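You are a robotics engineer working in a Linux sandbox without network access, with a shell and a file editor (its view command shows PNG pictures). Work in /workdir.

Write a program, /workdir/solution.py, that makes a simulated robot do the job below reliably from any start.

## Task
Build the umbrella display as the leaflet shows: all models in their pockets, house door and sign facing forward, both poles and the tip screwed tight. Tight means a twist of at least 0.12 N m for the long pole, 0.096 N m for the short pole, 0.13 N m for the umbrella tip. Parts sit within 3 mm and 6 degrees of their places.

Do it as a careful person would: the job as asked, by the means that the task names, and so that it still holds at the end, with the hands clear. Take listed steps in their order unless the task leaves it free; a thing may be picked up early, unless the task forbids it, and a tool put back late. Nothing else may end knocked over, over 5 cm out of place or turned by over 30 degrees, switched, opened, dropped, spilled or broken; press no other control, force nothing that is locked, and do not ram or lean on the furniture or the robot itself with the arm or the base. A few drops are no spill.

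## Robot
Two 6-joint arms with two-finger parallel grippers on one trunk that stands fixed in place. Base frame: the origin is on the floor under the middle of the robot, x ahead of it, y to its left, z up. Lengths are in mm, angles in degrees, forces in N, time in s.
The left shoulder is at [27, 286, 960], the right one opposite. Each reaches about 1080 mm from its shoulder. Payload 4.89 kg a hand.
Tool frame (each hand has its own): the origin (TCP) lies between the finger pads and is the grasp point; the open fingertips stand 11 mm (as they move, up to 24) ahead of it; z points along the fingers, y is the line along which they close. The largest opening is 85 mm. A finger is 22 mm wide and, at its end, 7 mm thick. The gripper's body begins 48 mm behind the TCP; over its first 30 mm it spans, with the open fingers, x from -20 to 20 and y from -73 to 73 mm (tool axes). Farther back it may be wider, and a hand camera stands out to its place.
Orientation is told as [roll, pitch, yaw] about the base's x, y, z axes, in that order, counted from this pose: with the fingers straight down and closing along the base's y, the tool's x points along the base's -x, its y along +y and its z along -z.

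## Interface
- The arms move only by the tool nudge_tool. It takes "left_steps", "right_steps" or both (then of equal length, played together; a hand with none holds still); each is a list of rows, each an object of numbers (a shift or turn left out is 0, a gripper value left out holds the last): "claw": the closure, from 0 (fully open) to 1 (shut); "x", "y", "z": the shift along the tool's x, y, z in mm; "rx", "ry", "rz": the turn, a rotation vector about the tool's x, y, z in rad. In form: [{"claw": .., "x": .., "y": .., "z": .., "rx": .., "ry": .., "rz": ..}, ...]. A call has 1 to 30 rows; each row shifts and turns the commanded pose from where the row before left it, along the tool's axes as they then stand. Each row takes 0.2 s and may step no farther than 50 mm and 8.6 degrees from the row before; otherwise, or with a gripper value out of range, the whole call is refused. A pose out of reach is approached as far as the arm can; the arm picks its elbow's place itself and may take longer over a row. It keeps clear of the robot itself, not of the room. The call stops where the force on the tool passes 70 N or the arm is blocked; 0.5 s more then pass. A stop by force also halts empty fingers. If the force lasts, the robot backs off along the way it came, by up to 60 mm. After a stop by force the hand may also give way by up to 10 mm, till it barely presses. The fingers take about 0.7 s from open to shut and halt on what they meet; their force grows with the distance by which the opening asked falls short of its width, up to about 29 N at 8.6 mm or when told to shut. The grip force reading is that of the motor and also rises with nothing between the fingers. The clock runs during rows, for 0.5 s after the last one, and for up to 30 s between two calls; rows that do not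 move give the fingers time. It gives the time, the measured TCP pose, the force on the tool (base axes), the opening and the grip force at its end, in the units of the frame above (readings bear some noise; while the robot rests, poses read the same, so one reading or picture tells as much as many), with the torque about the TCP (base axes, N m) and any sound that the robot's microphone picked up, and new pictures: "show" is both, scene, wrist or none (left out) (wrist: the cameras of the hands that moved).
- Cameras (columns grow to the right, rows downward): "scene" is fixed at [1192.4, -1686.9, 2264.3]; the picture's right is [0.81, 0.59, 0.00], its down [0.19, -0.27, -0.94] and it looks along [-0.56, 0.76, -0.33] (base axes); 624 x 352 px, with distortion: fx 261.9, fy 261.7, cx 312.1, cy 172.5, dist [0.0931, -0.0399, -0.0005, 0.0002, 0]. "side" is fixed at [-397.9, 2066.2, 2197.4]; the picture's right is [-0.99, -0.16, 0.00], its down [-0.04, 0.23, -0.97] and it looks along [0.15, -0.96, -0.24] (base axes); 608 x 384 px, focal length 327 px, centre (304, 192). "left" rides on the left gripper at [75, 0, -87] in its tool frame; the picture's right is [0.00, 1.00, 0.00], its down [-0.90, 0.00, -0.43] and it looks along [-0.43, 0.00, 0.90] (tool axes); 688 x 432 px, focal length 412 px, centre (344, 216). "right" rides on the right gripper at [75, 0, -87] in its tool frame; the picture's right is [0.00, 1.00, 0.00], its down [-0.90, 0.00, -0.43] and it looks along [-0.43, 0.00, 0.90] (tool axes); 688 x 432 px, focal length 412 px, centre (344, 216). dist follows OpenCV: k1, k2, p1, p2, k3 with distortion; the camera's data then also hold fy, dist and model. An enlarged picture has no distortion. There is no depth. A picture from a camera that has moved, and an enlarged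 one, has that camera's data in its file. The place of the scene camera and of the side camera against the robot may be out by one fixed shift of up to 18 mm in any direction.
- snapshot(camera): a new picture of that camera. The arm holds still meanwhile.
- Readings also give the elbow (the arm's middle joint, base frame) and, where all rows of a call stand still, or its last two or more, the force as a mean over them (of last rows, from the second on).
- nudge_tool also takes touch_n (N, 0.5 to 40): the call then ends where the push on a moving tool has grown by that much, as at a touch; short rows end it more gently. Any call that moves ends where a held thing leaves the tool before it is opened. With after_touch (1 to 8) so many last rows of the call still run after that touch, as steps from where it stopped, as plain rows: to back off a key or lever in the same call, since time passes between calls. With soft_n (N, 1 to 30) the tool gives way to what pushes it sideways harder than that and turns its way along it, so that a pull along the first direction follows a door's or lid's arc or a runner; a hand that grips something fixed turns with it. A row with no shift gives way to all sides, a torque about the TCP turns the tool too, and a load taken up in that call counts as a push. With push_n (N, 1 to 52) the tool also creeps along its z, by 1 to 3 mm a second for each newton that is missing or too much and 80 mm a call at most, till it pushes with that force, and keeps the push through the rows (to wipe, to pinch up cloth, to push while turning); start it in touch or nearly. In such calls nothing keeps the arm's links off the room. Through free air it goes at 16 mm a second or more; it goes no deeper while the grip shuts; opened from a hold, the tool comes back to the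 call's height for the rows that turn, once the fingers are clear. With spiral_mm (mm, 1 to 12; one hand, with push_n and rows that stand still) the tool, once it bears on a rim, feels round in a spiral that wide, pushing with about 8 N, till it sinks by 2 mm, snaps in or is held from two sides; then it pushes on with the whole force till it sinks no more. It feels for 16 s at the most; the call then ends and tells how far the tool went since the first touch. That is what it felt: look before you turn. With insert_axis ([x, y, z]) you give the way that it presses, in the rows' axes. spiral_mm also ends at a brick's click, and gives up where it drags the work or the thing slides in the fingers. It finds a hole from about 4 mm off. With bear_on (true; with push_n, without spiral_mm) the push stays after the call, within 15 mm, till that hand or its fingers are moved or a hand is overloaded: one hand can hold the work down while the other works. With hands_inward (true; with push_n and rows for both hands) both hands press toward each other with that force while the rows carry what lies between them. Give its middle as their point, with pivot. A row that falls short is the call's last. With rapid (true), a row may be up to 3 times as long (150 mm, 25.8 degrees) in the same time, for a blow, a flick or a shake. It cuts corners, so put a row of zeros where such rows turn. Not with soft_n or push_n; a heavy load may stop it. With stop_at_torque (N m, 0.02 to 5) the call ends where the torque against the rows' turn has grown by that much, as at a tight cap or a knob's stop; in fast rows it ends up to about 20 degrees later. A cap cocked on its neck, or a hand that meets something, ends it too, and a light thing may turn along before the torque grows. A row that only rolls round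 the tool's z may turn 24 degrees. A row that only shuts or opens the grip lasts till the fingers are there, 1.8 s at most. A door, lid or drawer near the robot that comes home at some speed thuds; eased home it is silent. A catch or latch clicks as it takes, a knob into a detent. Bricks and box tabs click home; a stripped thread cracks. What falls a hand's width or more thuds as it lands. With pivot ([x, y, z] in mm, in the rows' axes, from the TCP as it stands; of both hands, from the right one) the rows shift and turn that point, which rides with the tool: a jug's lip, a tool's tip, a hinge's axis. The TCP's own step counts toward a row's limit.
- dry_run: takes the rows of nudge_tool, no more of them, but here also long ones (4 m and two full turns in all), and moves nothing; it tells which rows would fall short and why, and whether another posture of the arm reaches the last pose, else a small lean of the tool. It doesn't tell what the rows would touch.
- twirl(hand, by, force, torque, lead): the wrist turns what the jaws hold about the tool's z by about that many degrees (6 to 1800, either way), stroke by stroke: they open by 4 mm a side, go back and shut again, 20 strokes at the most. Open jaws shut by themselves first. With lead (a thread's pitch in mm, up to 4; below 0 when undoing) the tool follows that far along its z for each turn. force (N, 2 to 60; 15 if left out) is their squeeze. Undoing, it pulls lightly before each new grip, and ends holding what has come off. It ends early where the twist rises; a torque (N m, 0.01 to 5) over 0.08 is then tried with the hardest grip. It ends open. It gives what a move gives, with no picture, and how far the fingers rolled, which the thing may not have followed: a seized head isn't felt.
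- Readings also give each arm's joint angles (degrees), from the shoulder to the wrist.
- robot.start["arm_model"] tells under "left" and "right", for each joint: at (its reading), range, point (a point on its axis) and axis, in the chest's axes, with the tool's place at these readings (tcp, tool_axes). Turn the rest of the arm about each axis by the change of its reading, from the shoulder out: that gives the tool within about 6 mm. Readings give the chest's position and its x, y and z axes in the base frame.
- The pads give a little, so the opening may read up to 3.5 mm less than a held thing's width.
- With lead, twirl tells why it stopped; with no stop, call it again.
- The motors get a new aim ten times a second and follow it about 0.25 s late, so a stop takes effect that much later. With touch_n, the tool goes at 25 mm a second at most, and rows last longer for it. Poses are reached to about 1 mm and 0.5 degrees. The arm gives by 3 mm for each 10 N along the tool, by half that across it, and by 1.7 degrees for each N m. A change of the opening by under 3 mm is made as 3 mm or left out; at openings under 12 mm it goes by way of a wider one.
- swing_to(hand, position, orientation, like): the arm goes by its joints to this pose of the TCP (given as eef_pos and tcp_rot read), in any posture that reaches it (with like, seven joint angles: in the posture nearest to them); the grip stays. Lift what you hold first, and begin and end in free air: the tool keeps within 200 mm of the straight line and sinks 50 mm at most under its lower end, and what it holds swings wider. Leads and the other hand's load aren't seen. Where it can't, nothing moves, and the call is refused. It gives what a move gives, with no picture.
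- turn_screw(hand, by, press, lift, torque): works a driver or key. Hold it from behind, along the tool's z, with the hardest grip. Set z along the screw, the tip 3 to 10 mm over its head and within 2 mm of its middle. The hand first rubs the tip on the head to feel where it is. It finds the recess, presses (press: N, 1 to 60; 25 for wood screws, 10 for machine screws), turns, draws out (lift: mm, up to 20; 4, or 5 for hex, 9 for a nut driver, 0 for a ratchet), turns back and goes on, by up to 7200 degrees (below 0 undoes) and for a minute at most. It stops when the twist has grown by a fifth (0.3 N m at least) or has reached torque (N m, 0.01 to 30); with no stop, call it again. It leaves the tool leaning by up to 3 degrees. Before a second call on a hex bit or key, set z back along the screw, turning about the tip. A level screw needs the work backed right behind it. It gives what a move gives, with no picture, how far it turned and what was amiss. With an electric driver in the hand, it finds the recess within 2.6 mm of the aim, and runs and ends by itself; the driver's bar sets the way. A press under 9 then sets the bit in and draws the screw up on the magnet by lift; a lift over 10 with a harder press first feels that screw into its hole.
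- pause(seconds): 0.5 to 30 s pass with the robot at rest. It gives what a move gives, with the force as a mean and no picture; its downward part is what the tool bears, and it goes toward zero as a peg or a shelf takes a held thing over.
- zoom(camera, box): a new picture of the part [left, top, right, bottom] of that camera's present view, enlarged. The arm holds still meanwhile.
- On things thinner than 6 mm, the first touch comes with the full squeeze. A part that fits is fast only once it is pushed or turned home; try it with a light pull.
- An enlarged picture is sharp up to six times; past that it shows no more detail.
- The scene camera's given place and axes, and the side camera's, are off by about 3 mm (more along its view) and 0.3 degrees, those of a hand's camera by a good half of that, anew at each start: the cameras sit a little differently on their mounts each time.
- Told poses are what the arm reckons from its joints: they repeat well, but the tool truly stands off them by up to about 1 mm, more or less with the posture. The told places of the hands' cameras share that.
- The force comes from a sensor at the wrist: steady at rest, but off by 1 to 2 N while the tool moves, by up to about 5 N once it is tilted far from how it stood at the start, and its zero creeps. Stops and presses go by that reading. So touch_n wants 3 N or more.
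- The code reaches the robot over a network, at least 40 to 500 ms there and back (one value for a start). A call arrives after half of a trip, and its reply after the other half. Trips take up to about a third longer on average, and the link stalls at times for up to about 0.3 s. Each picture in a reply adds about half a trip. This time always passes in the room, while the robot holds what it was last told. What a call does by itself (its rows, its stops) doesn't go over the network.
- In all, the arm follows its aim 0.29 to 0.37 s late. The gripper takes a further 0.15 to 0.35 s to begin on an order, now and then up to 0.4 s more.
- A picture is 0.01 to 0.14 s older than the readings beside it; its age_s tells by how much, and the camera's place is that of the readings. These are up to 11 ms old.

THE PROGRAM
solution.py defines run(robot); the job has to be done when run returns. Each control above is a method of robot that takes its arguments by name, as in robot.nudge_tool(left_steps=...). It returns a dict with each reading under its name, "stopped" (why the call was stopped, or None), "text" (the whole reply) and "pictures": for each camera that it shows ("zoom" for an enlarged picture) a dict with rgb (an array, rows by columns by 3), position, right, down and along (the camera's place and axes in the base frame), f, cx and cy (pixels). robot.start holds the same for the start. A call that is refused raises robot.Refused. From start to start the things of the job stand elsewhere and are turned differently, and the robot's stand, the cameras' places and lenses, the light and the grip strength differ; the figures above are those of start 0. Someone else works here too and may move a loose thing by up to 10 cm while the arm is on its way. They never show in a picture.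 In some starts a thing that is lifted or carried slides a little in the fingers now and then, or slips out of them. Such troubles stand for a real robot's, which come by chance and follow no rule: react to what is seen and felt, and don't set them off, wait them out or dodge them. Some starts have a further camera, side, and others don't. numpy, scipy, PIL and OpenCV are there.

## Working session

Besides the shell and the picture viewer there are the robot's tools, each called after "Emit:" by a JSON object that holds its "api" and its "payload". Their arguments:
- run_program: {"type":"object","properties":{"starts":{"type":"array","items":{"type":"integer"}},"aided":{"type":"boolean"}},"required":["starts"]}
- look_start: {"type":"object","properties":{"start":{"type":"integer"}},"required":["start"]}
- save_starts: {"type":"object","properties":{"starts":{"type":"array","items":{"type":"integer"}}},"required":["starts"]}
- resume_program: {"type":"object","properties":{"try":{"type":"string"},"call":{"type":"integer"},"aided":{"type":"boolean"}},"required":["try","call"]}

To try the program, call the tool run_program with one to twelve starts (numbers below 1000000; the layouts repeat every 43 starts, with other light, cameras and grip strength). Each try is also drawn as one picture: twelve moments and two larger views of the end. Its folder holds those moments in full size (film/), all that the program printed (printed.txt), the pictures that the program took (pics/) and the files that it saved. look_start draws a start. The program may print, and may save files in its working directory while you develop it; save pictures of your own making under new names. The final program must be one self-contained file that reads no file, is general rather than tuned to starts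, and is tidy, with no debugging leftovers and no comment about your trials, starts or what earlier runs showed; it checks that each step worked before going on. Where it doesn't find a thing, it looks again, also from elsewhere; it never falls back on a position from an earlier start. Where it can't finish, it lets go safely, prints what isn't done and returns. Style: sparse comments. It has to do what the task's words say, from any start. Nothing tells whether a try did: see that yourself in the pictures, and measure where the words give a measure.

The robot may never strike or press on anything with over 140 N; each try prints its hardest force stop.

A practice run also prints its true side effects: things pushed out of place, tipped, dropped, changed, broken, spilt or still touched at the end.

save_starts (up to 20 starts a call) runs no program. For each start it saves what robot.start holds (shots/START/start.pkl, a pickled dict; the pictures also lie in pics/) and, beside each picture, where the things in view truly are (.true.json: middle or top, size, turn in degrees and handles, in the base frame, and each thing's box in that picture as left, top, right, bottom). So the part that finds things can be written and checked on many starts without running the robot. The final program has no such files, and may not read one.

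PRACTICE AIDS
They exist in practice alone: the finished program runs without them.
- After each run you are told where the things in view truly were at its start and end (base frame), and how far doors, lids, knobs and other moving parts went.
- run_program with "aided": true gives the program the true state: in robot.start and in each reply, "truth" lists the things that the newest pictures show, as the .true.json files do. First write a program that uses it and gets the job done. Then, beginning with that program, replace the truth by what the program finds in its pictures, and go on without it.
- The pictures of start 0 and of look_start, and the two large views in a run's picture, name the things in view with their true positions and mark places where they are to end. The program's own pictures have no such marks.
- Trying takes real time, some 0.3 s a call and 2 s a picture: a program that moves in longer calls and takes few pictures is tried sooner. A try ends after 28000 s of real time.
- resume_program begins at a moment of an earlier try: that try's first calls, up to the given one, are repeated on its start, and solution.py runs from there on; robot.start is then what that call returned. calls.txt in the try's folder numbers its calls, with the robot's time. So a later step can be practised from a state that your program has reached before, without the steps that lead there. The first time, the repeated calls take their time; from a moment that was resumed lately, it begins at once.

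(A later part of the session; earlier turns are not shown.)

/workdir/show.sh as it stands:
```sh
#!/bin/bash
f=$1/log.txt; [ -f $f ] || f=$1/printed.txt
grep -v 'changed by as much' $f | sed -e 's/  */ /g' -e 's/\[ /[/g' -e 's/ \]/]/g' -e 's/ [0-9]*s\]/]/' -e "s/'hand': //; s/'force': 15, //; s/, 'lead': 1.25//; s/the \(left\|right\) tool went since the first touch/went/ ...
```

```bash
cd /workdir; ls; ./show.sh runs/021_start5 | tail -150
```

```text
__pycache__
build.sh
dev
mont.py
pics
runs
shots
show.sh
solution.py
src
start0
tab.py
[29] calibrated left [0.8 -1.37 -2.6 -0.29 -0.22 0.01] [770.03 105.02 740.76 -0.03 -0.04 -89.95]
[29] survey []
[29] == house
[31] find1 0.87 l [590. 33.4 739.8] off [247.3 -15.3 0.2 119.] err [0.1 0.5 0.8] yaw -180 tilt 0/0
[33] find2 0.78 l [590. 33.2 740.5] off [247.5 -14.6 0.4 60.7] err [-0. 0. 1.5] yaw -0 tilt 0/0
[33] plan house left cost 0.4 grip 1 34 open 49 lean 0/0 goal [802.67 159.71 755.36]
[46] took house width 34.1
[48] hold stayed 0.81 same q 0.93 est-true [0.9 -0. -0.8] tilt 0/0 off [-0.6 1.1 25.9]
[51] hold stayed 0.79 same q 0.90 est-true [0.5 0.2 -0.7] tilt 1/1 off [-0. 0.5 11.8]
 short -1.3 [-0.3 -0.4 1.2]
[61] find1 0.71 l [801.5 159.3 755.1] off [0.5 -0.7 0.2 179.8] err [-0.5 0.4 2.1] yaw -180 tilt 0/0
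[63] find2 0.63 l [801.5 159.6 754.8] off [0.7 -0.7 1.2 0.4] err [-0.3 0.2 1.8] yaw 0 tilt 1/0
[63] INSTALLED house cpu 39
[63] == boat
[65] find1 0.64 l [689.4 -73.5 741.4] off [170.3 -14. 0.2 140.8] err [-0.6 0.6 1.9] yaw 0 tilt 0/0
[67] find2 0.64 l [689.4 -73.5 741.1] off [170.3 -14.4 1.1 140.5] err [-0.8 0.7 1.6] yaw 1 tilt 1/0
[67] plan boat left cost 0.3 grip 0 16 open 31 lean 0/0 goal [803.84 52.65 755.54]
[76] took boat width 16.1
[77] stopped: stopped in row 5 (left hand): the held thing left the tool; the commanded pose is now the measured one [706.1, -59.6, 827.6] [0.1, 0.4, 0.1]
boat: stopped in row 5 (left hand): the held thing left the tool; the commanded pose is now the measured one
[81] find1 0.52 l [689.7 -64.9 740.5] off [163.8 -14.9 0. 129.8] err [-0.3 0.2 1.1] yaw -1 tilt 0/0
[83] find2 0.65 l [690.4 -64.8 741.3] off [164. -14.4 0.9 129.] err [0.2 0.3 1.9] yaw 0 tilt 1/0
[83] plan boat left cost 0.3 grip 0 16 open 31 lean 0/0 goal [804.14 53.36 755.81]
[96] took boat width 16.1
[98] hold stayed 0.56 same q 0.68 est-true [0.1 -0.2 -1.2] tilt 0/0 off [-0.6 0.4 26.9]
[101] hold stayed 0.34 same q 0.58 est-true [0.6 -0.4 -2.] tilt 0/0 off [-0.4 0.1 11.4]
 short -0.5 [0.4 0.2 0.6]
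[111] find1 0.55 l [801.4 53.4 760.1] off [2.2 4.3 0.2 0.2] err [-2.6 0.4 6.6] yaw -0 tilt 0/0
[113] find2 0.62 l [803.4 52.9 756.7] off [0.2 1.1 0.1 0.4] err [-0.6 -0.1 3.2] yaw 0 tilt 0/0
[113] INSTALLED boat cpu 56
[113] == sign
[115] find1 0.75 l [677.3 341.7 739.9] off [237.7 -15.7 0.2 116.8] err [-0.6 0.6 0.4] yaw -0 tilt 0/0
[117] find2 0.83 l [677.5 341.5 740.4] off [239.2 -14.8 0.2 116.7] err [-0.4 0.4 0.9] yaw -0 tilt 0/0
[117] plan sign left cost 0.4 grip 1 14 open 29 lean 0/0 goal [701.84 103.6 755.12]
[130] took sign width 13.9
[132] hold stayed 0.79 same q 0.84 est-true [0.6 -0.3 -0.6] tilt 0/0 off [1.9 0.7 26.4]
[135] hold stayed 0.88 same q 0.85 est-true [0.2 -0.1 0.1] tilt 0/0 off [0.3 0.4 11.5]
 short -1.8 [0.1 -0.3 1.5]
[145] find1 0.98 l [700.6 105.1 754.1] off [0.3 -1.3 0. 0.4] err [-0.5 0.1 0.7] yaw -0 tilt 0/0
[147] find2 0.87 l [700.8 105.4 755.] off [0.4 -0.3 0.5 0.3] err [-0.2 0.4 1.5] yaw -0 tilt 0/0
[147] INSTALLED sign cpu 63
[147] == car
[149] find1 0.81 l [613.6 -64.4 740.4] off [214.5 -15. 0.2 162.4] err [0.6 0.6 1.4] yaw 0 tilt 0/0
[151] find2 0.75 l [613.2 -64.6 741.1] off [214.9 -14.4 0.6 162.6] err [0.1 0.3 2.1] yaw 1 tilt 1/0
[151] plan car left cost 1.4 grip 1 26 open 41 lean 0/0 goal [744.92 105.23 755.33]
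[164] took car width 25.9
[166] hold stayed 0.60 same q 0.49 est-true [-0.1 0.5 -1.8] tilt 0/1 off [-0.9 0.2 26.1]
[169] hold stayed 0.58 [0.0, -0.5, -0.1, 0.6] q 0.67 est-true [0.4 0.4 -2.6] tilt 1/1 off [-0.3 0.1 11.8]
 short -0.1 [0.2 0.1 1.2]
[179] find1 0.42 l [744.8 105. 755.7] off [0.5 0.1 0.2 0.1] err [0.8 0. 2.8] yaw 0 tilt 0/0
[181] find2 0.51 l [743.3 104.8 755.6] off [0.9 -0. 1.5 0.5] err [-0.3 -0.1 2.7] yaw -0 tilt 1/0
[181] INSTALLED car cpu 73
[181] == foot ring
[183] find1 0.94 l [627.8 221.2 739.1] off [199.4 -21.4 0.1 0.] err [0.8 1.2 -0.9] yaw 0 tilt 0/0
[185] find2 0.90 l [627.3 220.3 741.] off [199.3 -19.5 1.9 0.] err [0.3 0.4 1.] yaw 0 tilt 2/0
[185] plan foot ring left cost 0.9 grip None 30 open 45 lean 0/0 goal [790.08 105.28 760.72]
[198] took foot ring width 30.0
[200] hold stayed 0.89 same q 0.82 est-true [-0.9 0.5 -0.8] tilt 0/0 off [0.8 0.1 40.9]
[203] hold stayed 0.88 same q 0.83 est-true [-0.8 0.7 -0.] tilt 0/0 off [-0.6 -0.1 25.]
 short -0.5 [0.2 0.2 1.3]
[213] find1 0.68 l [790. 105.3 760.7] off [0.1 -0.2 0.2 0.] err [-0. 0.3 0.7] yaw 0 tilt 0/0
[215] find2 0.65 l [789.8 105.3 760.7] off [0.3 0. 0.3 0.] err [-0.2 0.3 0.7] yaw 0 tilt 0/0
[215] INSTALLED foot ring cpu 81
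[215] == long pole
[217] find1 0.89 l [895.2 -157.6 749.6] off [283. -21.3 0.2 0.] err [1.1 0.5 0.1] yaw 0 tilt 0/0
[221] find2 0.62 r [895.6 -157.4 749.6] off [283. -21.4 0.4 0.] err [1.3 0.5 0.1] yaw 0 tilt 0/0
[233] calibrated right [-0.94 -1.93 -3.26 -0.02 0. 0.05] [770.43 103.22 739.93 0.03 -0.05 -89.75]
[235] find1 0.82 r [894.1 -160. 750.] off [283. -20.1 0.2 0.] err [0.2 -1.9 0.5] yaw 0 tilt 0/0
[238] find2 0.78 r [894.4 -159.9 749.8] off [283. -20.3 0.2 0.] err [0.2 -1.9 0.3] yaw 0 tilt 0/0
[238] plan long pole right cost 2.2 grip None 16 open 31 lean 15/15 goal [790.4 103.31 774.95]
[251] took long pole width 15.6
[253] hold stayed 0.91 same q 0.22 est-true [1.7 -0.7 -0.4] tilt 0/1 off [1.2 -1.1 31.6]
[256] hold stayed 0.88 same q 0.22 est-true [1.6 -0.7 -0.4] tilt 0/0 off [0.3 -0.2 15.5]
 short 3.9 True [-0.5 0.1 1.3]
 wiggle [0.4 0.3]
[267] hold stayed 0.85 same q 0.20 est-true [1.3 -0.2 0.1] tilt 0/0 off [-1.2 0.8 16.1]
 short 3.9 True [0.8 0.2 1.6]
 wiggle [0.4 0.1]
[278] hold stayed 0.82 same q 0.20 est-true [0.7 -0.3 -0.5] tilt 0/0 off [0.5 -0.8 15.8]
 short 3.9 True [0.4 -0.2 0.7]
 wiggle [-0. 0.2]
[289] hold stayed 0.80 same q 0.19 est-true [1.5 -0.7 0.] tilt 0/0 off [-1.7 2.2 16.1]
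 short 3.9 True [0. 0.4 1.]
 wiggle [-0.2 0.9]
[300] hold stayed 0.82 same q 0.18 est-true [1. 0.1 -0.2] tilt 0/0 off [1.3 -3.4 16.4]
 short 3.7 True [0.6 0. 0.8]
 wiggle [0.5 0.5]
[311] hold stayed 0.80 same q 0.21 est-true [1.5 -0.1 -0.5] tilt 0/0 off [-2.3 4.3 16.6]
 short 4.1 True [0.4 -0.2 0.8]
 wiggle [-0.5 -0.2]
[322] hold stayed 0.77 same q 0.21 est-true [1.3 -0.6 -0.2] tilt 0/0 off [2.9 -4.1 15.5]
 short 3.9 True [-0.2 -0.6 0.8]
 wiggle [0.3 0.3]
long pole: the long pole does not go in
[334] hold stayed 0.83 same q 0.26 est-true [1.5 -0.4 0.2] tilt 0/0 off [90. -194.5 -4.9]
[341] find1 0.87 l [597.6 12.3 739.9] off [216.5 -29.6 0.2 0.] err [0.6 0.4 0.4] yaw 0 tilt 0/0
[343] find2 0.84 l [597. 12. 741.3] off [217.2 -28.3 0.3 0.] err [-0.1 0.1 1.8] yaw 0 tilt 0/0
[343] plan long pole left cost 0.1 grip None 16 open 31 lean 0/0 goal [792.85 105.91 774.69]
[356] took long pole width 16.1
[357] stopped: stopped in row 4 (left hand): the held thing left the tool; the commanded pose is now the measured one [643.9, 25.5, 893.5] [0.0, 0.6, 0.6]
long pole: stopped in row 4 (left hand): the held thing left the tool; the commanded pose is now the measured one
[361] find1 0.92 l [627.2 9.3 747.9] off [190.1 -22.3 89.8 0.] err [0.8 0.1 0.1] yaw 0 tilt 90/90
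[363] find2 0.94 l [626.9 9.3 748.3] off [190. -21.5 90. 0.] err [0.5 0. 0.3] yaw 0 tilt 90/90
long pole: no hand can take the long pole
[366] find1 0.93 l [626.5 9.4 748.2] off [190.2 -21.6 90. 0.] err [0.1 0.2 0.2] yaw 0 tilt 90/90
[368] find2 0.94 l [627. 9.4 747.9] off [190.6 -21.7 89.8 0.] err [0.6 0.1 0.1] yaw 0 tilt 90/90
long pole: no hand can take the long pole
[371] find1 0.94 l [627.1 9.2 748.] off [190.6 -21.6 89.8 0.] err [0.7 0. 0.1] yaw 0 tilt 90/90
[373] find2 0.95 l [626.7 9.3 748.2] off [189.9 -21.7 89.9 0.] err [0.3 0.1 0.4] yaw 0 tilt 90/90
long pole: no hand can take the long pole
[376] find1 0.91 l [626.4 9.5 748.2] off [190.2 -21.6 90. 0.] err [0. 0.4 0.2] yaw 0 tilt 90/90
[378] find2 0.94 l [626.6 9. 749.] off [191.1 -20.7 90. 0.] err [0.3 -0.2 1.] yaw 0 tilt 90/90
long pole: no hand can take the long pole
[381] find1 0.95 l [627. 9.2 748.7] off [190.6 -21.1 90. 0.] err [0.6 -0.1 0.7] yaw 0 tilt 90/90
[383] find2 0.94 l [626.6 9.2 749.4] off [190.5 -20.5 90. 0.] err [0.2 -0.1 1.5] yaw 0 tilt 90/90
long pole: no hand can take the long pole
[386] find1 0.94 l [626.6 9.3 749.1] off [190.4 -20.9 90. 0.] err [0.2 0.1 1.2] yaw 0 tilt 90/90
[388] find2 0.91 l [626.5 9.2 749.5] off [190.9 -20.2 90. 0.] err [0.1 -0. 1.5] yaw 0 tilt 90/90
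long pole: no hand can take the long pole
[391] find1 0.95 l [626.8 9.5 749.1] off [190.6 -20.7 90. 0.] err [0.4 0.2 1.1] yaw 0 tilt 90/90
[393] find2 0.94 l [626.8 9.2 748.7] off [190.2 -21.1 90. 0.] err [0.4 -0. 0.7] yaw 0 tilt 90/90
long pole: no hand can take the long pole
[396] find1 0.93 l [626.8 9.5 748.6] off [190.3 -21.4 90. 0.] err [0.4 0.3 0.6] yaw 0 tilt 90/90
[399] find2 0.92 l [626.9 9. 749.4] off [190.4 -20.6 90. 0.] err [0.6 -0.2 1.4] yaw 0 tilt 90/90
long pole: no hand can take the long pole
[402] find1 0.85 l [626.9 9.1 749.2] off [190.4 -20.8 90.2 0.] err [0.5 -0.1 1.1] yaw 0 tilt 90/90
[405] find2 0.90 l [626.7 9. 749.] off [190.4 -20.7 90.2 0.] err [0.3 -0.2 0.9] yaw 0 tilt 90/90
long pole: no hand can take the long pole
[408] find1 0.95 l [626.4 9.3 748.9] off [190.4 -21. 90. 0.] err [0. 0.1 0.9] yaw 0 tilt 90/90
[410] find2 0.94 l [626.8 9.4 748.4] off [190.8 -21.3 89.8 0.] err [0.4 0.1 0.5] yaw 0 tilt 90/90
long pole: no hand can take the long pole
[413] find1 0.91 l [627.1 9.2 748.2] off [190.5 -21.5 89.9 0.] err [0.7 -0. 0.3] yaw 0 tilt 90/90
[415] find2 0.93 l [626.8 9.3 748.6] off [190. -21.4 90. 0.] err [0.4 0. 0.6] yaw 0 tilt 90/90
long pole: no hand can take the long pole
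[418] find1 0.94 l [626.4 9.5 748.5] off [190.3 -21.4 90. 0.] err [0. 0.3 0.5] yaw 0 tilt 90/90
[421] find2 0.91 l [626.5 9. 749.2] off [190.4 -20.7 89.9 0.] err [0.1 -0.2 1.3] yaw 0 tilt 90/90
long pole: no hand can take the long pole
[424] find1 0.89 l [626.7 9.1 749.] off [190.2 -20.9 90.2 0.] err [0.4 -0.1 0.9] yaw 0 tilt 90/90
[427] find2 0.92 l [626.6 9.1 749.1] off [190.4 -20.7 90.1 0.] err [0.2 -0.1 1.1] yaw 0 tilt 90/90
long pole: no hand can take the long pole
[428] FAILED long pole cpu 127
Not done: long pole, short pole, canopy, tip
```

```bash
cd /workdir; cat src/f_job.py
```

```text
# ---------------------------------------------------------------- the job

LENS = np.array([75.0, 0, -87])
CANOPY_LEAD = 2  # degrees by which tightening the tip is allowed to drag the canopy round
ATTEMPTS = 16


class Job:
    def __init__(self, robot):
        self.robot = robot
        self.arms = self.left, self.right = Arm(robot, 'left'), Arm(robot, 'right')
        self.base, self.board, self.parts = make_kit()
        self.base.fixed = True
        self.leaflet = make_leaflet()
        self.things = [self.base, self.leaflet, self.board, *self.parts]
        self.clutter = np.zeros(MAP_SIZE, bool)
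        self.table_top = self.current = None
        self.rooms = {}

    def scene(self, *without):
        loads = [(arm.load.model, arm.at @ arm.hold) for arm in self.arms if arm.load and arm.load not in without]
        return [(t.model, t.pose) for t in self.things if t.pose is not None and t not in without] + loads

    def room(self, *without):
        placed = [t for t in self.things if t.pose is not None and t not in without]
        key = tuple((t.name, t.pose.round(2).tobytes()) for t in placed)
        if key not in self.rooms:
            self.rooms = {key: Room([(t.model, t.pose) for t in placed], self.clutter)}
        return self.rooms[key]

    # ---- moving

    def travel(self, arm, goal):
        way = route(arm, self.room(), goal)
        if way is None:
            raise Trouble('no clear way for the %s hand' % arm.hand)
        stopped = arm.follow(way)
        if stopped:
            raise Trouble(stopped)

    def park(self, arm):
        home = shift(400, 620 * arm.side, 1100) @ turn('z', 25 * arm.side) @ DOWN
        if gap(arm.at, home) > 10:
            self.travel(arm, home)

    def go(self, arm, goal):
        self.park(self.right if arm is self.left else self.left)
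        self.travel(arm, goal)

    def rise(self, arm, height=HOVER):
        reachable = [h for h in (height, height * 0.7, height * 0.4) if arm.joints(shift(z=h) @ arm.aim, 4) is not None]
        stopped = arm.line(shift(z=max(reachable, default=20)) @ arm.aim, 10)
        if stopped not in (None, FELL_SHORT):
            raise Trouble(stopped)

    def let_go(self, arm):
        part = arm.load
        part.pose, arm.load = arm.at @ arm.hold, None
        arm.grip(arm.grip_width + 6)
        self.rise(arm)

    # ---- looking

    def snap(self, arm):
        return View(self.robot.snapshot(camera=arm.hand)['pictures'][arm.hand], arm)

    def look(self, arm, part=None):
        """A new view; things other than the part that it shows to have moved are found again."""
        view = self.snap(arm)
        self.track_base(view)
        for thing in [self.board, *self.parts]:
            if thing is part or thing.fixed or thing.pose is None:
                continue
            others = self.scene(thing)
            score, shown = agreement([view], thing.model, thing.pose, others)
            if shown > 0.6 and score < 0.15:
                score, T = search(thing, [view], others, self.hints(thing))
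                if score > GOOD + 0.1:
                    thing.pose = T
        return view

    def hints(self, thing):
        poses = [] if thing.pose is None else [thing.pose]
        if thing is self.current:
            poses += self.seats(thing)[:1]
        if thing.pegged and self.board.pose is not None:
            poses += [self.board.pose @ shift(x, 0, 10) for x in (-PEG_STEP, 0, PEG_STEP)]
        return poses

    def move_base(self, T):
        move = T @ inv(self.base.pose)
        for thing in self.things:
            if thing.fixed:
                thing.pose = twist(untwist(move @ thing.pose))

    def level_base(self, T):
        self.move_base(shift(*T[:2, 3], TABLE) @ turn('z', heading(T)))

    def fit_base(self, views, reaches=(4, 2, 1, 0.6), arm=None):
        """Fits the base and the stack on its stud to the views; returns how well each view bears that out."""
        stack = [t for t in self.things if t.fixed and (t is self.base or t.stacked)]
        self.level_base(self.base.pose)
        spread = (5, 5, 0.3, 0.1, 0.1, 3) if arm else (4, 4, 0.7, 0.2, 0.2, 3)
        move = align(views, [(t.model, t.pose) for t in stack], self.scene(*stack), self.base.pose, spread, reaches, arm)
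        self.move_base(move @ self.base.pose)
        marks = [t for t in stack if t.model.radius > 80]
        seen = [[agreement([view], t.model, t.pose, self.scene(t)) for t in marks] for view in views]
        return [max((score for score, shown in row if shown > 0.2), default=None) for row in seen]

    def track_base(self, view):
        """Follows the base, which stands loose, as far as the view shows it."""
        before = self.base.pose
        score, = self.fit_base([view])
        if score is not None and score < 0.3:
            found, T = search(self.base, [view], self.scene(*[t for t in self.things if t.fixed]))
            if found > 0.3:
                self.level_base(T)
                score, = self.fit_base([view])
        if score is None or score < 0.3:
            self.move_base(before)
        if score is not None and score < 0.15:
            raise BaseLost('the base is not where it was')

    def sweep(self, round_):
        """Views of the whole work top; later rounds look from other sides."""
        views = []
        stations = (320, 480, 640, 800) if round_ == 0 else (780, 620, 460)
        for x, (arm, y) in product(stations, ((self.left, 280), (self.right, -110))):
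            yaw = (0, 100, -100)[round_ % 3]
            self.travel(arm, shift(x, y + 60 * arm.side * (round_ > 0), 1080) @ turn('z', yaw) @ DOWN)
            views.append(self.snap(arm))
        return views

    def calibrate(self, arm):
        """Finds how the camera truly sits on the hand, from views all round the base."""
        for _ in range(3):
            options = list(vantages(arm, self.room(), self.base.pose[:3, 3] + (0, 0, BASE_TOP), 180, (0, 15, 30, 45)))
            chosen = [T for _, T in options[:1]]
            while 0 < len(chosen) < 6:
                chosen.append(max(options, key=lambda o: min(angle(o[1], T) + 2 * abs(o[0] - lean_of(T)) for T in chosen) - o[0])[1])
            views = []
            for T in sorted(chosen, key=lambda T: arm.joints(T)[5]):
                self.go(arm, T)
                views.append(self.snap(arm))
            before = arm.lens_fix
            scores = [s or 0 for s in self.fit_base(views, (8, 4, 2, 1, 0.6, 0.6), arm)]
            if len(scores) > 2 and min(scores) > 0.12 and np.median(scores) > 0.35:
                arm.calibrated = True
                return views
            arm.lens_fix = before
            self.find_base()
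        raise Trouble('the camera could not be calibrated')

    def find_base(self):
        others = self.scene(*[t for t in self.things if t.fixed])
        for round_ in range(3):
            views = self.sweep(round_)
            for arm in self.arms:
                if arm.table_colour is None:
                    arm.table_colour = np.median([v.rgb[:300:4, ::4] for v in views if v.arm is arm], axis=(0, 1, 2))
            score, T = search(self.base, views, others)
            if score > 0.25:
                if self.base.pose is None:
                    self.base.pose = T
                self.level_base(T)
                return views
        raise Trouble('the base was not found')

    def survey(self):
        views = self.find_base()
        own = [(self.base.model, self.base.pose)]
        for arm in self.arms:
            align([v for v in views if v.arm is arm], own, [], self.base.pose, (1, 1, 0.1, 0.1, 0.1, 0.3), (8, 4, 2, 1), arm)
        self.leaflet.pose = find_leaflet(views, self.base.pose, self.scene())
        for thing in sorted([self.board, *self.parts], key=lambda t: -t.model.radius):
            self.find(thing, views, 0.3)
        self.clutter, self.rooms = find_clutter(views, self.scene()), {}
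        corners = np.vstack([apply(t.pose, t.model.corners) for t in self.things if t.pose is not None and t is not self.leaflet])
        self.table_top = cv2.convexHull((corners[:, 1::-1] - MAP_ORIGIN[::-1]).astype(np.int32))
        self.calibrate(self.left)

    def find(self, thing, views, least):
        """Searches the views for the thing; its pose is taken over if it scores more than least."""
        others = self.scene(thing)

        def best(fallen):
            score, T = search(thing, views, others, self.hints(thing), fallen)
            if T is None:
                return score, T
            free, U = refine(thing, T, views, others, LEANING)
            return (free, U) if free > score + (-0.02 if len(views) == 2 else 0.1) else (score, T)

        results = [best(False)]
        if len(thing.rests) > 1 and (results[0][0] < 0.65 or thing.model.radius < 20):
            results.append(best(True))
        score, T = max(results, key=lambda r: r[0])
        if score > least:
            thing.pose = T
        return score

    def view_of(self, part, stand_off, earlier):
        """Takes a view of the part from the best side that the earlier views have not used."""
        centre = apply(part.pose, part.model.centre)
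        targets = apply(part.pose, part.skin[::max(len(part.skin) // 50, 1)])
        others, options = self.scene(part), []
        for arm in self.arms:
            for lean, T in vantages(arm, self.room(), centre, stand_off):
                eye = apply(T, LENS)
                distances = norm(targets - eye)
                hidden = (cast(eye, (targets - eye) / distances[:, None], others)[0] < distances - 1).mean()
                cost = lean / 15 + 6 * hidden + angle(T, arm.at) / 200 + gap(T, arm.at) / 600 + 1.5 * (arm is self.right)
                cost += sum(max(0, 3 - norm(eye - v.lens[:3, 3]) / 50) for v in earlier)
                if part.two_faced:
                    cost -= 6 * min(abs((centre - eye) @ part.pose[:3, Y]) / norm(centre - eye), 0.55)
                options.append((cost, arm, T))
        if not options:
            if stand_off > 350:
                raise Trouble('no camera gets a view of the %s' % part.name)
            return self.view_of(part, stand_off + 50, earlier)
        _, arm, T = min(options, key=lambda o: o[0])
        self.go(arm, T)
        if arm.width < 80:
            arm.grip(85)
        return self.look(arm, part)

    def inspect(self, part):
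        """Looks till two near views agree on the part's pose, wherever it has got to."""
        near = 75 + part.model.radius * 0.8
        for round_ in range(4):
            views, seen, misses = [], [], 0
            while part.pose is not None and len(views) < 8 and misses < 4:
                stand_off, before = 260 if misses == 2 else near, part.pose
                views.append(self.view_of(part, stand_off, views[-3:]))
                if len(seen) and self.find(part, [seen[-1], views[-1]], GOOD) > GOOD and self.sure(part, seen[-1], views[-1]):
                    return
                if self.find(part, views[-1:], 0.35) <= 0.35:
                    misses += 1
                elif gap(before, part.pose) > 60 or stand_off > near:
                    seen, misses = [], 0
                else:
                    seen.append(views[-1])
            part.pose = None
            if round_ < 3:
                self.find(part, self.sweep(round_), 0.3)
        raise Trouble('the %s was not found' % part.name)

    def sure(self, part, *views):
        others = self.scene(part)
        if min(agreement([view], part.model, part.pose, others)[0] for view in views) < 0.33:
            return False
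        return not part.two_faced or facing(part, part.pose, views, others) > 35

    def fit_hold(self, arm, view, move, spread, reaches):
        """Agreement and hold that fit the view, from the present hold moved about the pads; z is up."""
        part, across = arm.load, view.tool[:3, Y]
        ahead = np.cross(across, UP) / norm(np.cross(across, UP))
        frame = pose(apply(view.tool, (0, 0, fingertip(arm.width) - 8)), np.column_stack([ahead, across, np.cross(ahead, across)]))
        others, start = self.scene(part), frame @ move @ inv(frame) @ view.tool @ arm.hold
        T = align([view], [(part.model, start)], others, frame, spread, reaches) @ start
        if not part.period:
            T = T @ turn('z', -heading(inv(start) @ T))
        return agreement([view], part.model, T, others)[0], inv(view.tool) @ T

    def check_hold(self, arm):
        """Takes a new view, and measures the load anew if it has slid in the fingers."""
        part, view = arm.load, self.look(arm)
        if abs(arm.width - arm.grip_width) > 3:
            raise Trouble('the %s has slipped from its grip' % part.name)
        if stayed(arm.hold_view, view, part.model, arm.hold) > 0.6:
            return
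        before = agreement([view], part.model, view.tool @ arm.hold, self.scene(part))[0]
        moves = [shift(z=z) @ turn('y', a) for z, a in product((0, -4, -8, 4), (0, -7, 7))]
        trials = [self.fit_hold(arm, view, move, (0.12, 0.4, 3, 0.5, 2, 5), (4, 2, 1, 0.6, 0.6)) for move in moves]
        score, hold = max(trials, key=lambda t: t[0] - gap(t[1], arm.hold) / 100 - angle(t[1], arm.hold) / 100)
        if score > max(before + 0.1 + angle(hold, arm.hold) / 100, 0.4):
            arm.hold, arm.hold_view = hold, view
        elif before < 0.08:
            raise Trouble('the %s is not seen in the hand' % part.name)

    # ---- handling

    def seats(self, part):
        """The poses in which the part may be let go on the base; a thread holds it above its seat."""
        seat = self.base.pose @ part.seat @ shift(z=THREAD_RUN if part.torque else 0)
        return [seat @ turn('z', yaw + CANOPY_LEAD * (part.name == 'canopy')) for yaw in range(0, 360, part.period or 10)]

    def offset(self, part, T):
        """How far T is beside and above the part's seat, how far it leans and how far it is turned."""
        E = inv(self.base.pose @ part.seat) @ T
        spin = (heading(E) + part.period / 2) % part.period - part.period / 2 if part.period else 0
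        return norm(E[:2, 3]), E[2, 3], math.degrees(math.acos(min(E[2, 2], 1))), abs(spin)

    def is_home(self, part):
        beside, above, lean, spin = self.offset(part, part.pose)
        return beside < 2.3 and -3 < above < 2 and lean < 4 and spin < 5

    def is_on_thread(self, part):
        beside, above, lean, _ = self.offset(part, part.pose)
        return part.torque and beside < 2.5 and -2 < above < THREAD_RUN + 2.2 and lean < 12

    def stopovers(self, part, rests, count):
        """Poses on free table, handy for both arms."""
        free = np.zeros(MAP_SIZE, np.uint8)
        cv2.fillConvexPoly(free, self.table_top, 1)
        room = cv2.distanceTransform((self.room(part).heights[1] <= TABLE).astype(np.uint8), cv2.DIST_L2, 5)
        reach = norm(part.model.corners - part.model.centre).max()
        x, y = np.mgrid[:MAP_SIZE[0], :MAP_SIZE[1]] + MAP_ORIGIN[:, None, None]
        cost = np.hypot(x - 520, y - 60) / 8 + np.maximum(reach + 55 - room, 0)
        cost[(cv2.distanceTransform(free, cv2.DIST_L2, 5) < 0.6 * reach + 5) | (room < reach + 6)] = np.inf
        goals = []
        for _ in range(count):
            cell = np.unravel_index(cost.argmin(), cost.shape)
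            if np.isfinite(cost[cell]):
                for rest, yaw in product(rests, range(0, 360, 30)):
                    middle = apply(rest, part.model.centre)
                    goals.append(shift(x[cell], y[cell], TABLE) @ turn('z', yaw) @ shift(-middle[0], -middle[1]) @ rest)
                cost[np.hypot(x - x[cell], y - y[cell]) < 70] = np.inf
        return goals

    def plan_stopover(self, part):
        """A move to where the part can be taken better: upright if possible, else one turn nearer to that."""
        room, upright = self.room(part), self.stopovers(part, part.rests[:1], 2)
        plan = part.name != 'tip' and plan_move(self.arms, room, part, part.pose, upright)
        goals = self.stopovers(part, part.rests[1:], 1)
        while not plan and goals:
            plan = plan_move(self.arms, room, part, part.pose, goals)
            if plan is None:
                break
            if not any(plan_move(self.arms, room, part, plan.goal, onward) for onward in (self.seats(part), upright)):
                goals, plan = [G for G in goals if G is not plan.goal], None
        return plan

    def transfer(self, part):
        plan = plan_move(self.arms, self.room(part), part, part.pose, self.seats(part))
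        direct = plan is not None and plan.cost < 12
        if not direct:
            detour = self.plan_stopover(part)
            plan, direct = (detour, False) if detour and not (plan and plan.cost < detour.cost + 4) else (plan, True)
        if not plan:
            raise Trouble('no hand can take the %s' % part.name)
        if direct and not plan.arm.calibrated:
            self.calibrate(plan.arm)
            return
        self.take(part, plan)
        if direct:
            self.insert(plan.arm, part)
        else:
            self.set_down(plan.arm, [plan.goal])

    def follow_up(self, part, pick, views):
        """The pick pose put right by new views of the part."""
        score, T = refine(part, part.pose, views, self.scene(part), (3, 3, 0.4, 0.5, 0.5, 4))
        if score < 0.3 or gap(T, part.pose) > 6:
            raise Trouble('the %s has moved' % part.name)
        move = T @ inv(part.pose)
        centre = apply(part.pose, part.model.centre)
        part.pose = T
        return pose(apply(move, centre)) @ turn('z', heading(move)) @ pose(-centre) @ pick

    def take(self, part, plan):
        arm, pick, part.pose = plan.arm, plan.pick, plan.lying
        ideal = inv(pick) @ part.pose
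        top = apply(part.pose, part.model.corners)[:, 2].max()
        height = max(top + 8 - (pick @ shift(z=fingertip(plan.grip.width)))[2, 3], 30)
        self.go(arm, shift(z=min(height, HOVER)) @ pick)
        arm.grip(plan.opening)
        pick = self.follow_up(part, pick, [self.look(arm, part)])
        arm.toward(shift(z=arm.at[2, 3] - pick[2, 3]) @ pick, 5)
        if arm.toward(pick, 4, touch_n=6):
            if arm.at[2, 3] - pick[2, 3] > 2:
                raise Trouble('the fingers met something on the way to the %s' % part.name)
            pick = shift(z=arm.at[2, 3] + 1 - pick[2, 3]) @ pick
        view = self.look(arm, part)
        better = self.follow_up(part, pick, [view])
        arm.settle(shift(*(better - pick)[:2, 3]) @ pick)
        arm.grip(0)
        if not -4.5 < arm.width - plan.grip.width < 3:
            arm.grip(plan.opening)
            raise Trouble('the fingers did not shut on the %s as they should' % part.name)
        slip = untwist(inv(arm.at) @ levelled(part, part.pose) @ inv(ideal)) * (1, 0, 1, 0, 1, 0)
        arm.load, arm.hold, arm.grip_width, part.pose = part, twist(slip) @ ideal, arm.width, None
        arm.hold_view = self.snap(arm)
        arm.hold = self.fit_hold(arm, arm.hold_view, np.eye(4), (1, 0.8, 0.12, 0.2, 0.3, 1), (2.5, 1.5, 0.8, 0.6))[1]
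        self.rise(arm, 30)

    def lower(self, arm, depth, force=4, step=1.2):
        """Lowers the hand by that much or to a touch; returns whether it touched."""
        return arm.line(shift(z=-depth) @ arm.aim, step, touch_n=force)

    def ease(self, arm, free):
        """Gives way to what pushes on the hand, but for a light bearing."""
        for _ in range(4):
            push = arm.force - free
            push[2] = max(push[2] - 2, 0)
            if norm(push) < 2:
                return
            arm.line(pose(push * (0.17, 0.17, 0.22)) @ arm.aim, 1)

    def is_caught(self, arm, free):
        """Whether the load is held from both sides, as by a stud in its bore."""
        middle, pushes = arm.aim, []
        for side in (1, -1):
            arm.line(middle @ shift(y=2 * side), 1, rest=3)
            pushes.append((free - arm.force) @ middle[:3, Y] * side)
        arm.line(middle, 1)
        print('   wiggle', np.round(pushes, 1))
        return min(pushes) > 1 and sum(pushes) > 3.5

    def bring(self, arm, goals, height):
        """Brings the load over the best of the goals and measures it there; returns that goal's index."""
        part = arm.load
        for _ in range(3):
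            roll = arm.joints(arm.aim, 4)
            options = goals()
            goal = placing(arm, self.room(), part, arm.hold, arm.grip_width, options, 0 if roll is None else roll[5])[1]
            if goal is None:
                raise Trouble('the %s can not be set down as it is held' % part.name)
            index = next(i for i, G in enumerate(options) if G is goal)
            over = shift(z=height) @ goal @ inv(arm.hold)
            self.go(arm, self.beside(arm, over) if part.name == 'canopy' and height > 40 else over)
            self.check_hold(arm)
            now = shift(z=height) @ goals()[index] @ inv(arm.hold)
            if gap(now, over) < 5 and angle(now, over) < 3:
                if gap(arm.at, now) > 20:
                    self.travel(arm, now)
                return index
        raise Trouble('the %s keeps moving' % part.name)

    def beside(self, arm, T):
        """A pose near T from which the camera sees the base past a wide load."""
        options = [T @ shift(y=side) for side in (150, -150)]
        options = [U for U in options if arm.joints(U) is not None and route(arm, self.room(), U)
                   and self.room().above(apply(U @ arm.hold, arm.load.skin), 25, 10)]
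        return min(options, key=lambda U: gap(U, arm.at), default=T)

    def set_down(self, arm, goals):
        goal = goals[self.bring(arm, lambda: goals, 25)]
        free = arm.force
        if not arm.toward(shift(z=5) @ goal @ inv(arm.hold), 4, touch_n=5):
            self.lower(arm, 12)
        self.ease(arm, free)
        self.let_go(arm)

    def insert(self, arm, part):
        """Sets the load into its place, feeling along the line of sight, where one camera is least sure."""
        index = self.bring(arm, lambda: self.seats(part), part.entry + 22)

        def over(height):
            return shift(z=height) @ self.seats(part)[index] @ inv(arm.hold)

        arm.toward(over(part.entry + 20), 5)
        sight = (over(0)[:3, 3] - apply(over(0), LENS)) * (1, 1, 0)
        for along in (0, 1.6, -1.6, 3.2, -3.2, 4.8, -4.8):
            aside = pose(sight / norm(sight) * along)
            if arm.toward(aside @ over(part.entry + 7), 3, touch_n=5):
                raise Trouble('the %s met something above its place' % part.name)
            self.check_hold(arm)
            arm.settle(aside @ over(part.entry + 3))
            free = arm.force
            if self.sink(arm, part, lambda: arm.at[2, 3] - over(0)[2, 3], free):
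                self.ease(arm, free)
                if part.stacked and part.period:
                    self.true_up(arm, self.seats(part)[index])
                self.let_go(arm)
                return
            arm.line(shift(z=over(part.entry + 6)[2, 3] - arm.at[2, 3]) @ arm.aim, 3)
        raise Trouble('the %s does not go in' % part.name)

    def sink(self, arm, part, short, free):
        """Lowers the load from just above its place; returns whether it went in."""
        if part.torque:
            touched = self.lower(arm, short() + 5, 3, 0.5)
            self.ease(arm, free)
            print('   short %.1f' % short(), touched is not None, arm.force - free)
            return self.is_caught(arm, free)
        self.lower(arm, short() + 6)
        print('   short %.1f' % short(), arm.force - free)
        if short() > 2:
            self.lower(arm, short() + 4, 9)
            self.ease(arm, free)
            print('   short %.1f' % short(), arm.force - free)
        if 2 < short() < part.entry - 4:
            arm.press(8, 2)
            self.ease(arm, free)
            print('   short %.1f' % short(), arm.force - free)
        return short() < 2 or part.entry - short() > 7

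    def true_up(self, arm, goal):
        """Turns the load about its stud to face as the goal does."""
        self.check_hold(arm)
        T = arm.at @ arm.hold
        error = heading(inv(T) @ goal)
        if abs(error) > 1.2:
            arm.toward(T @ turn('z', error) @ inv(arm.hold))

    def screw(self, part):
        """Takes hold of a part that stands on its thread, from straight above, and tightens it."""
        grip, room = part.grips[0], self.room(part)
        above = max(self.offset(part, part.pose)[1], 0)
        reach = shift(z=above - THREAD_RUN + grip.point[2] - grip.depths[0] + fingertip(grip.width)) @ DOWN
        for arm in self.arms:
            goal = placing(arm, room, part, inv(reach), grip.width + 6, self.seats(part))[1]
            if goal is not None:
                break
        else:
            raise Trouble('no hand reaches over the %s' % part.name)
        spot = inv(self.base.pose) @ goal @ reach
        self.go(arm, shift(z=HOVER) @ goal @ reach)
        arm.grip(grip.width + 14)
        self.look(arm, part)
        arm.toward(shift(z=HOVER - 2) @ self.base.pose @ spot, 5)
        if arm.toward(self.base.pose @ spot, 4, touch_n=5):
            raise Trouble('the fingers met something beside the %s' % part.name)
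        arm.settle(self.base.pose @ spot)
        arm.grip(0)
        if abs(arm.width - grip.width) > 4:
            arm.grip(grip.width + 14)
            raise Trouble('the fingers did not find the %s' % part.name)
        self.turn_home(arm, part)

    def turn_home(self, arm, part):
        for _ in range(2):
            reply = arm.read(self.robot.twirl(hand=arm.hand, by=1020, force=15, torque=part.torque, lead=PITCH))
            arm.aim = arm.at.copy()
            part.tight = 'torque asked for' in reply['text']
            if part.tight or reply['stopped']:
                break
        part.pose = self.base.pose @ part.seat
        arm.grip(part.grips[0].width + 14)
        self.rise(arm)

    def recover(self):
        """Gets the hands free and clear after a trouble."""
        for arm in self.arms:
            arm.resync()
            if arm.load and arm.width < arm.grip_width - 8:
                part, arm.load = arm.load, None
                part.pose = arm.at @ arm.hold
                if gap(part.pose, self.seats(part)[0]) > 15:
                    part.pose = shift(*part.pose[:2, 3], support(part.pose[:3, 3], self.scene(part)))
            if arm.at[2, 3] < 1000:
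                self.rise(arm)
            if arm.load:
                arm.grip_width = arm.width
                self.set_down(arm, self.stopovers(arm.load, arm.load.rests, 2))

    def advance(self, part):
        """Looks at the part and takes the next step that it needs."""
        self.inspect(part)
        if self.is_home(part) and (part.tight or not part.torque):
            part.fixed = True
            if part.stacked:
                seat = self.base.pose @ part.seat
                part.pose = seat @ turn('z', heading(inv(seat) @ part.pose))
        elif self.is_on_thread(part):
            self.screw(part)
        else:
            part.tight = False
            self.transfer(part)

    def install(self, part):
        self.current, trouble, patience = part, None, ATTEMPTS
        while patience > 0 and not part.fixed:
            patience -= 1
            try:
                if trouble:
                    self.recover()
                if isinstance(trouble, BaseLost):
                    self.find_base()
                trouble = None
                self.advance(part)
            except (Trouble, self.robot.Refused) as why:
                print('%s: %s' % (part.name, why))
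                trouble = why
                patience -= 5 * (part.pose is None and not any(arm.load for arm in self.arms))
        if trouble:
            self.recover()
        return part.fixed

    def review(self):
        """Looks at the display from three sides; a part not seen in its place no longer counts as done."""
        views = []
        for _ in range(3):
            views.append(self.view_of(self.base, 200, views))
        for part in self.parts:
            if part.fixed:
                score, shown = agreement(views, part.model, part.pose, self.scene(part))
                print('   review', part.name, '%.2f %.1f' % (score, shown))
                part.fixed = shown < 0.5 or score > 0.2

    def build(self):
        """The leaflet's steps in order; the models are checked once more before the canopy covers them."""
        self.survey()
        *open_steps, canopy, tip = self.parts
        for round_ in range(2):
            for part in open_steps:
                if not self.install(part) and part.stacked:
                    return
            if round_ == 0:
                self.review()
        if self.install(canopy) and self.install(tip):
            self.review()

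    def retire(self):
        self.recover()
        for arm in self.arms:
            self.park(arm)


def run(robot):
    job = Job(robot)
    for step in (job.build, job.retire):
        try:
            step()
        except (Trouble, robot.Refused) as why:
            print('Stopped:', why)
    missing = [part.name for part in job.parts if not part.fixed]
    print('Not done: ' + ', '.join(missing) if missing else 'The display is built.')
```

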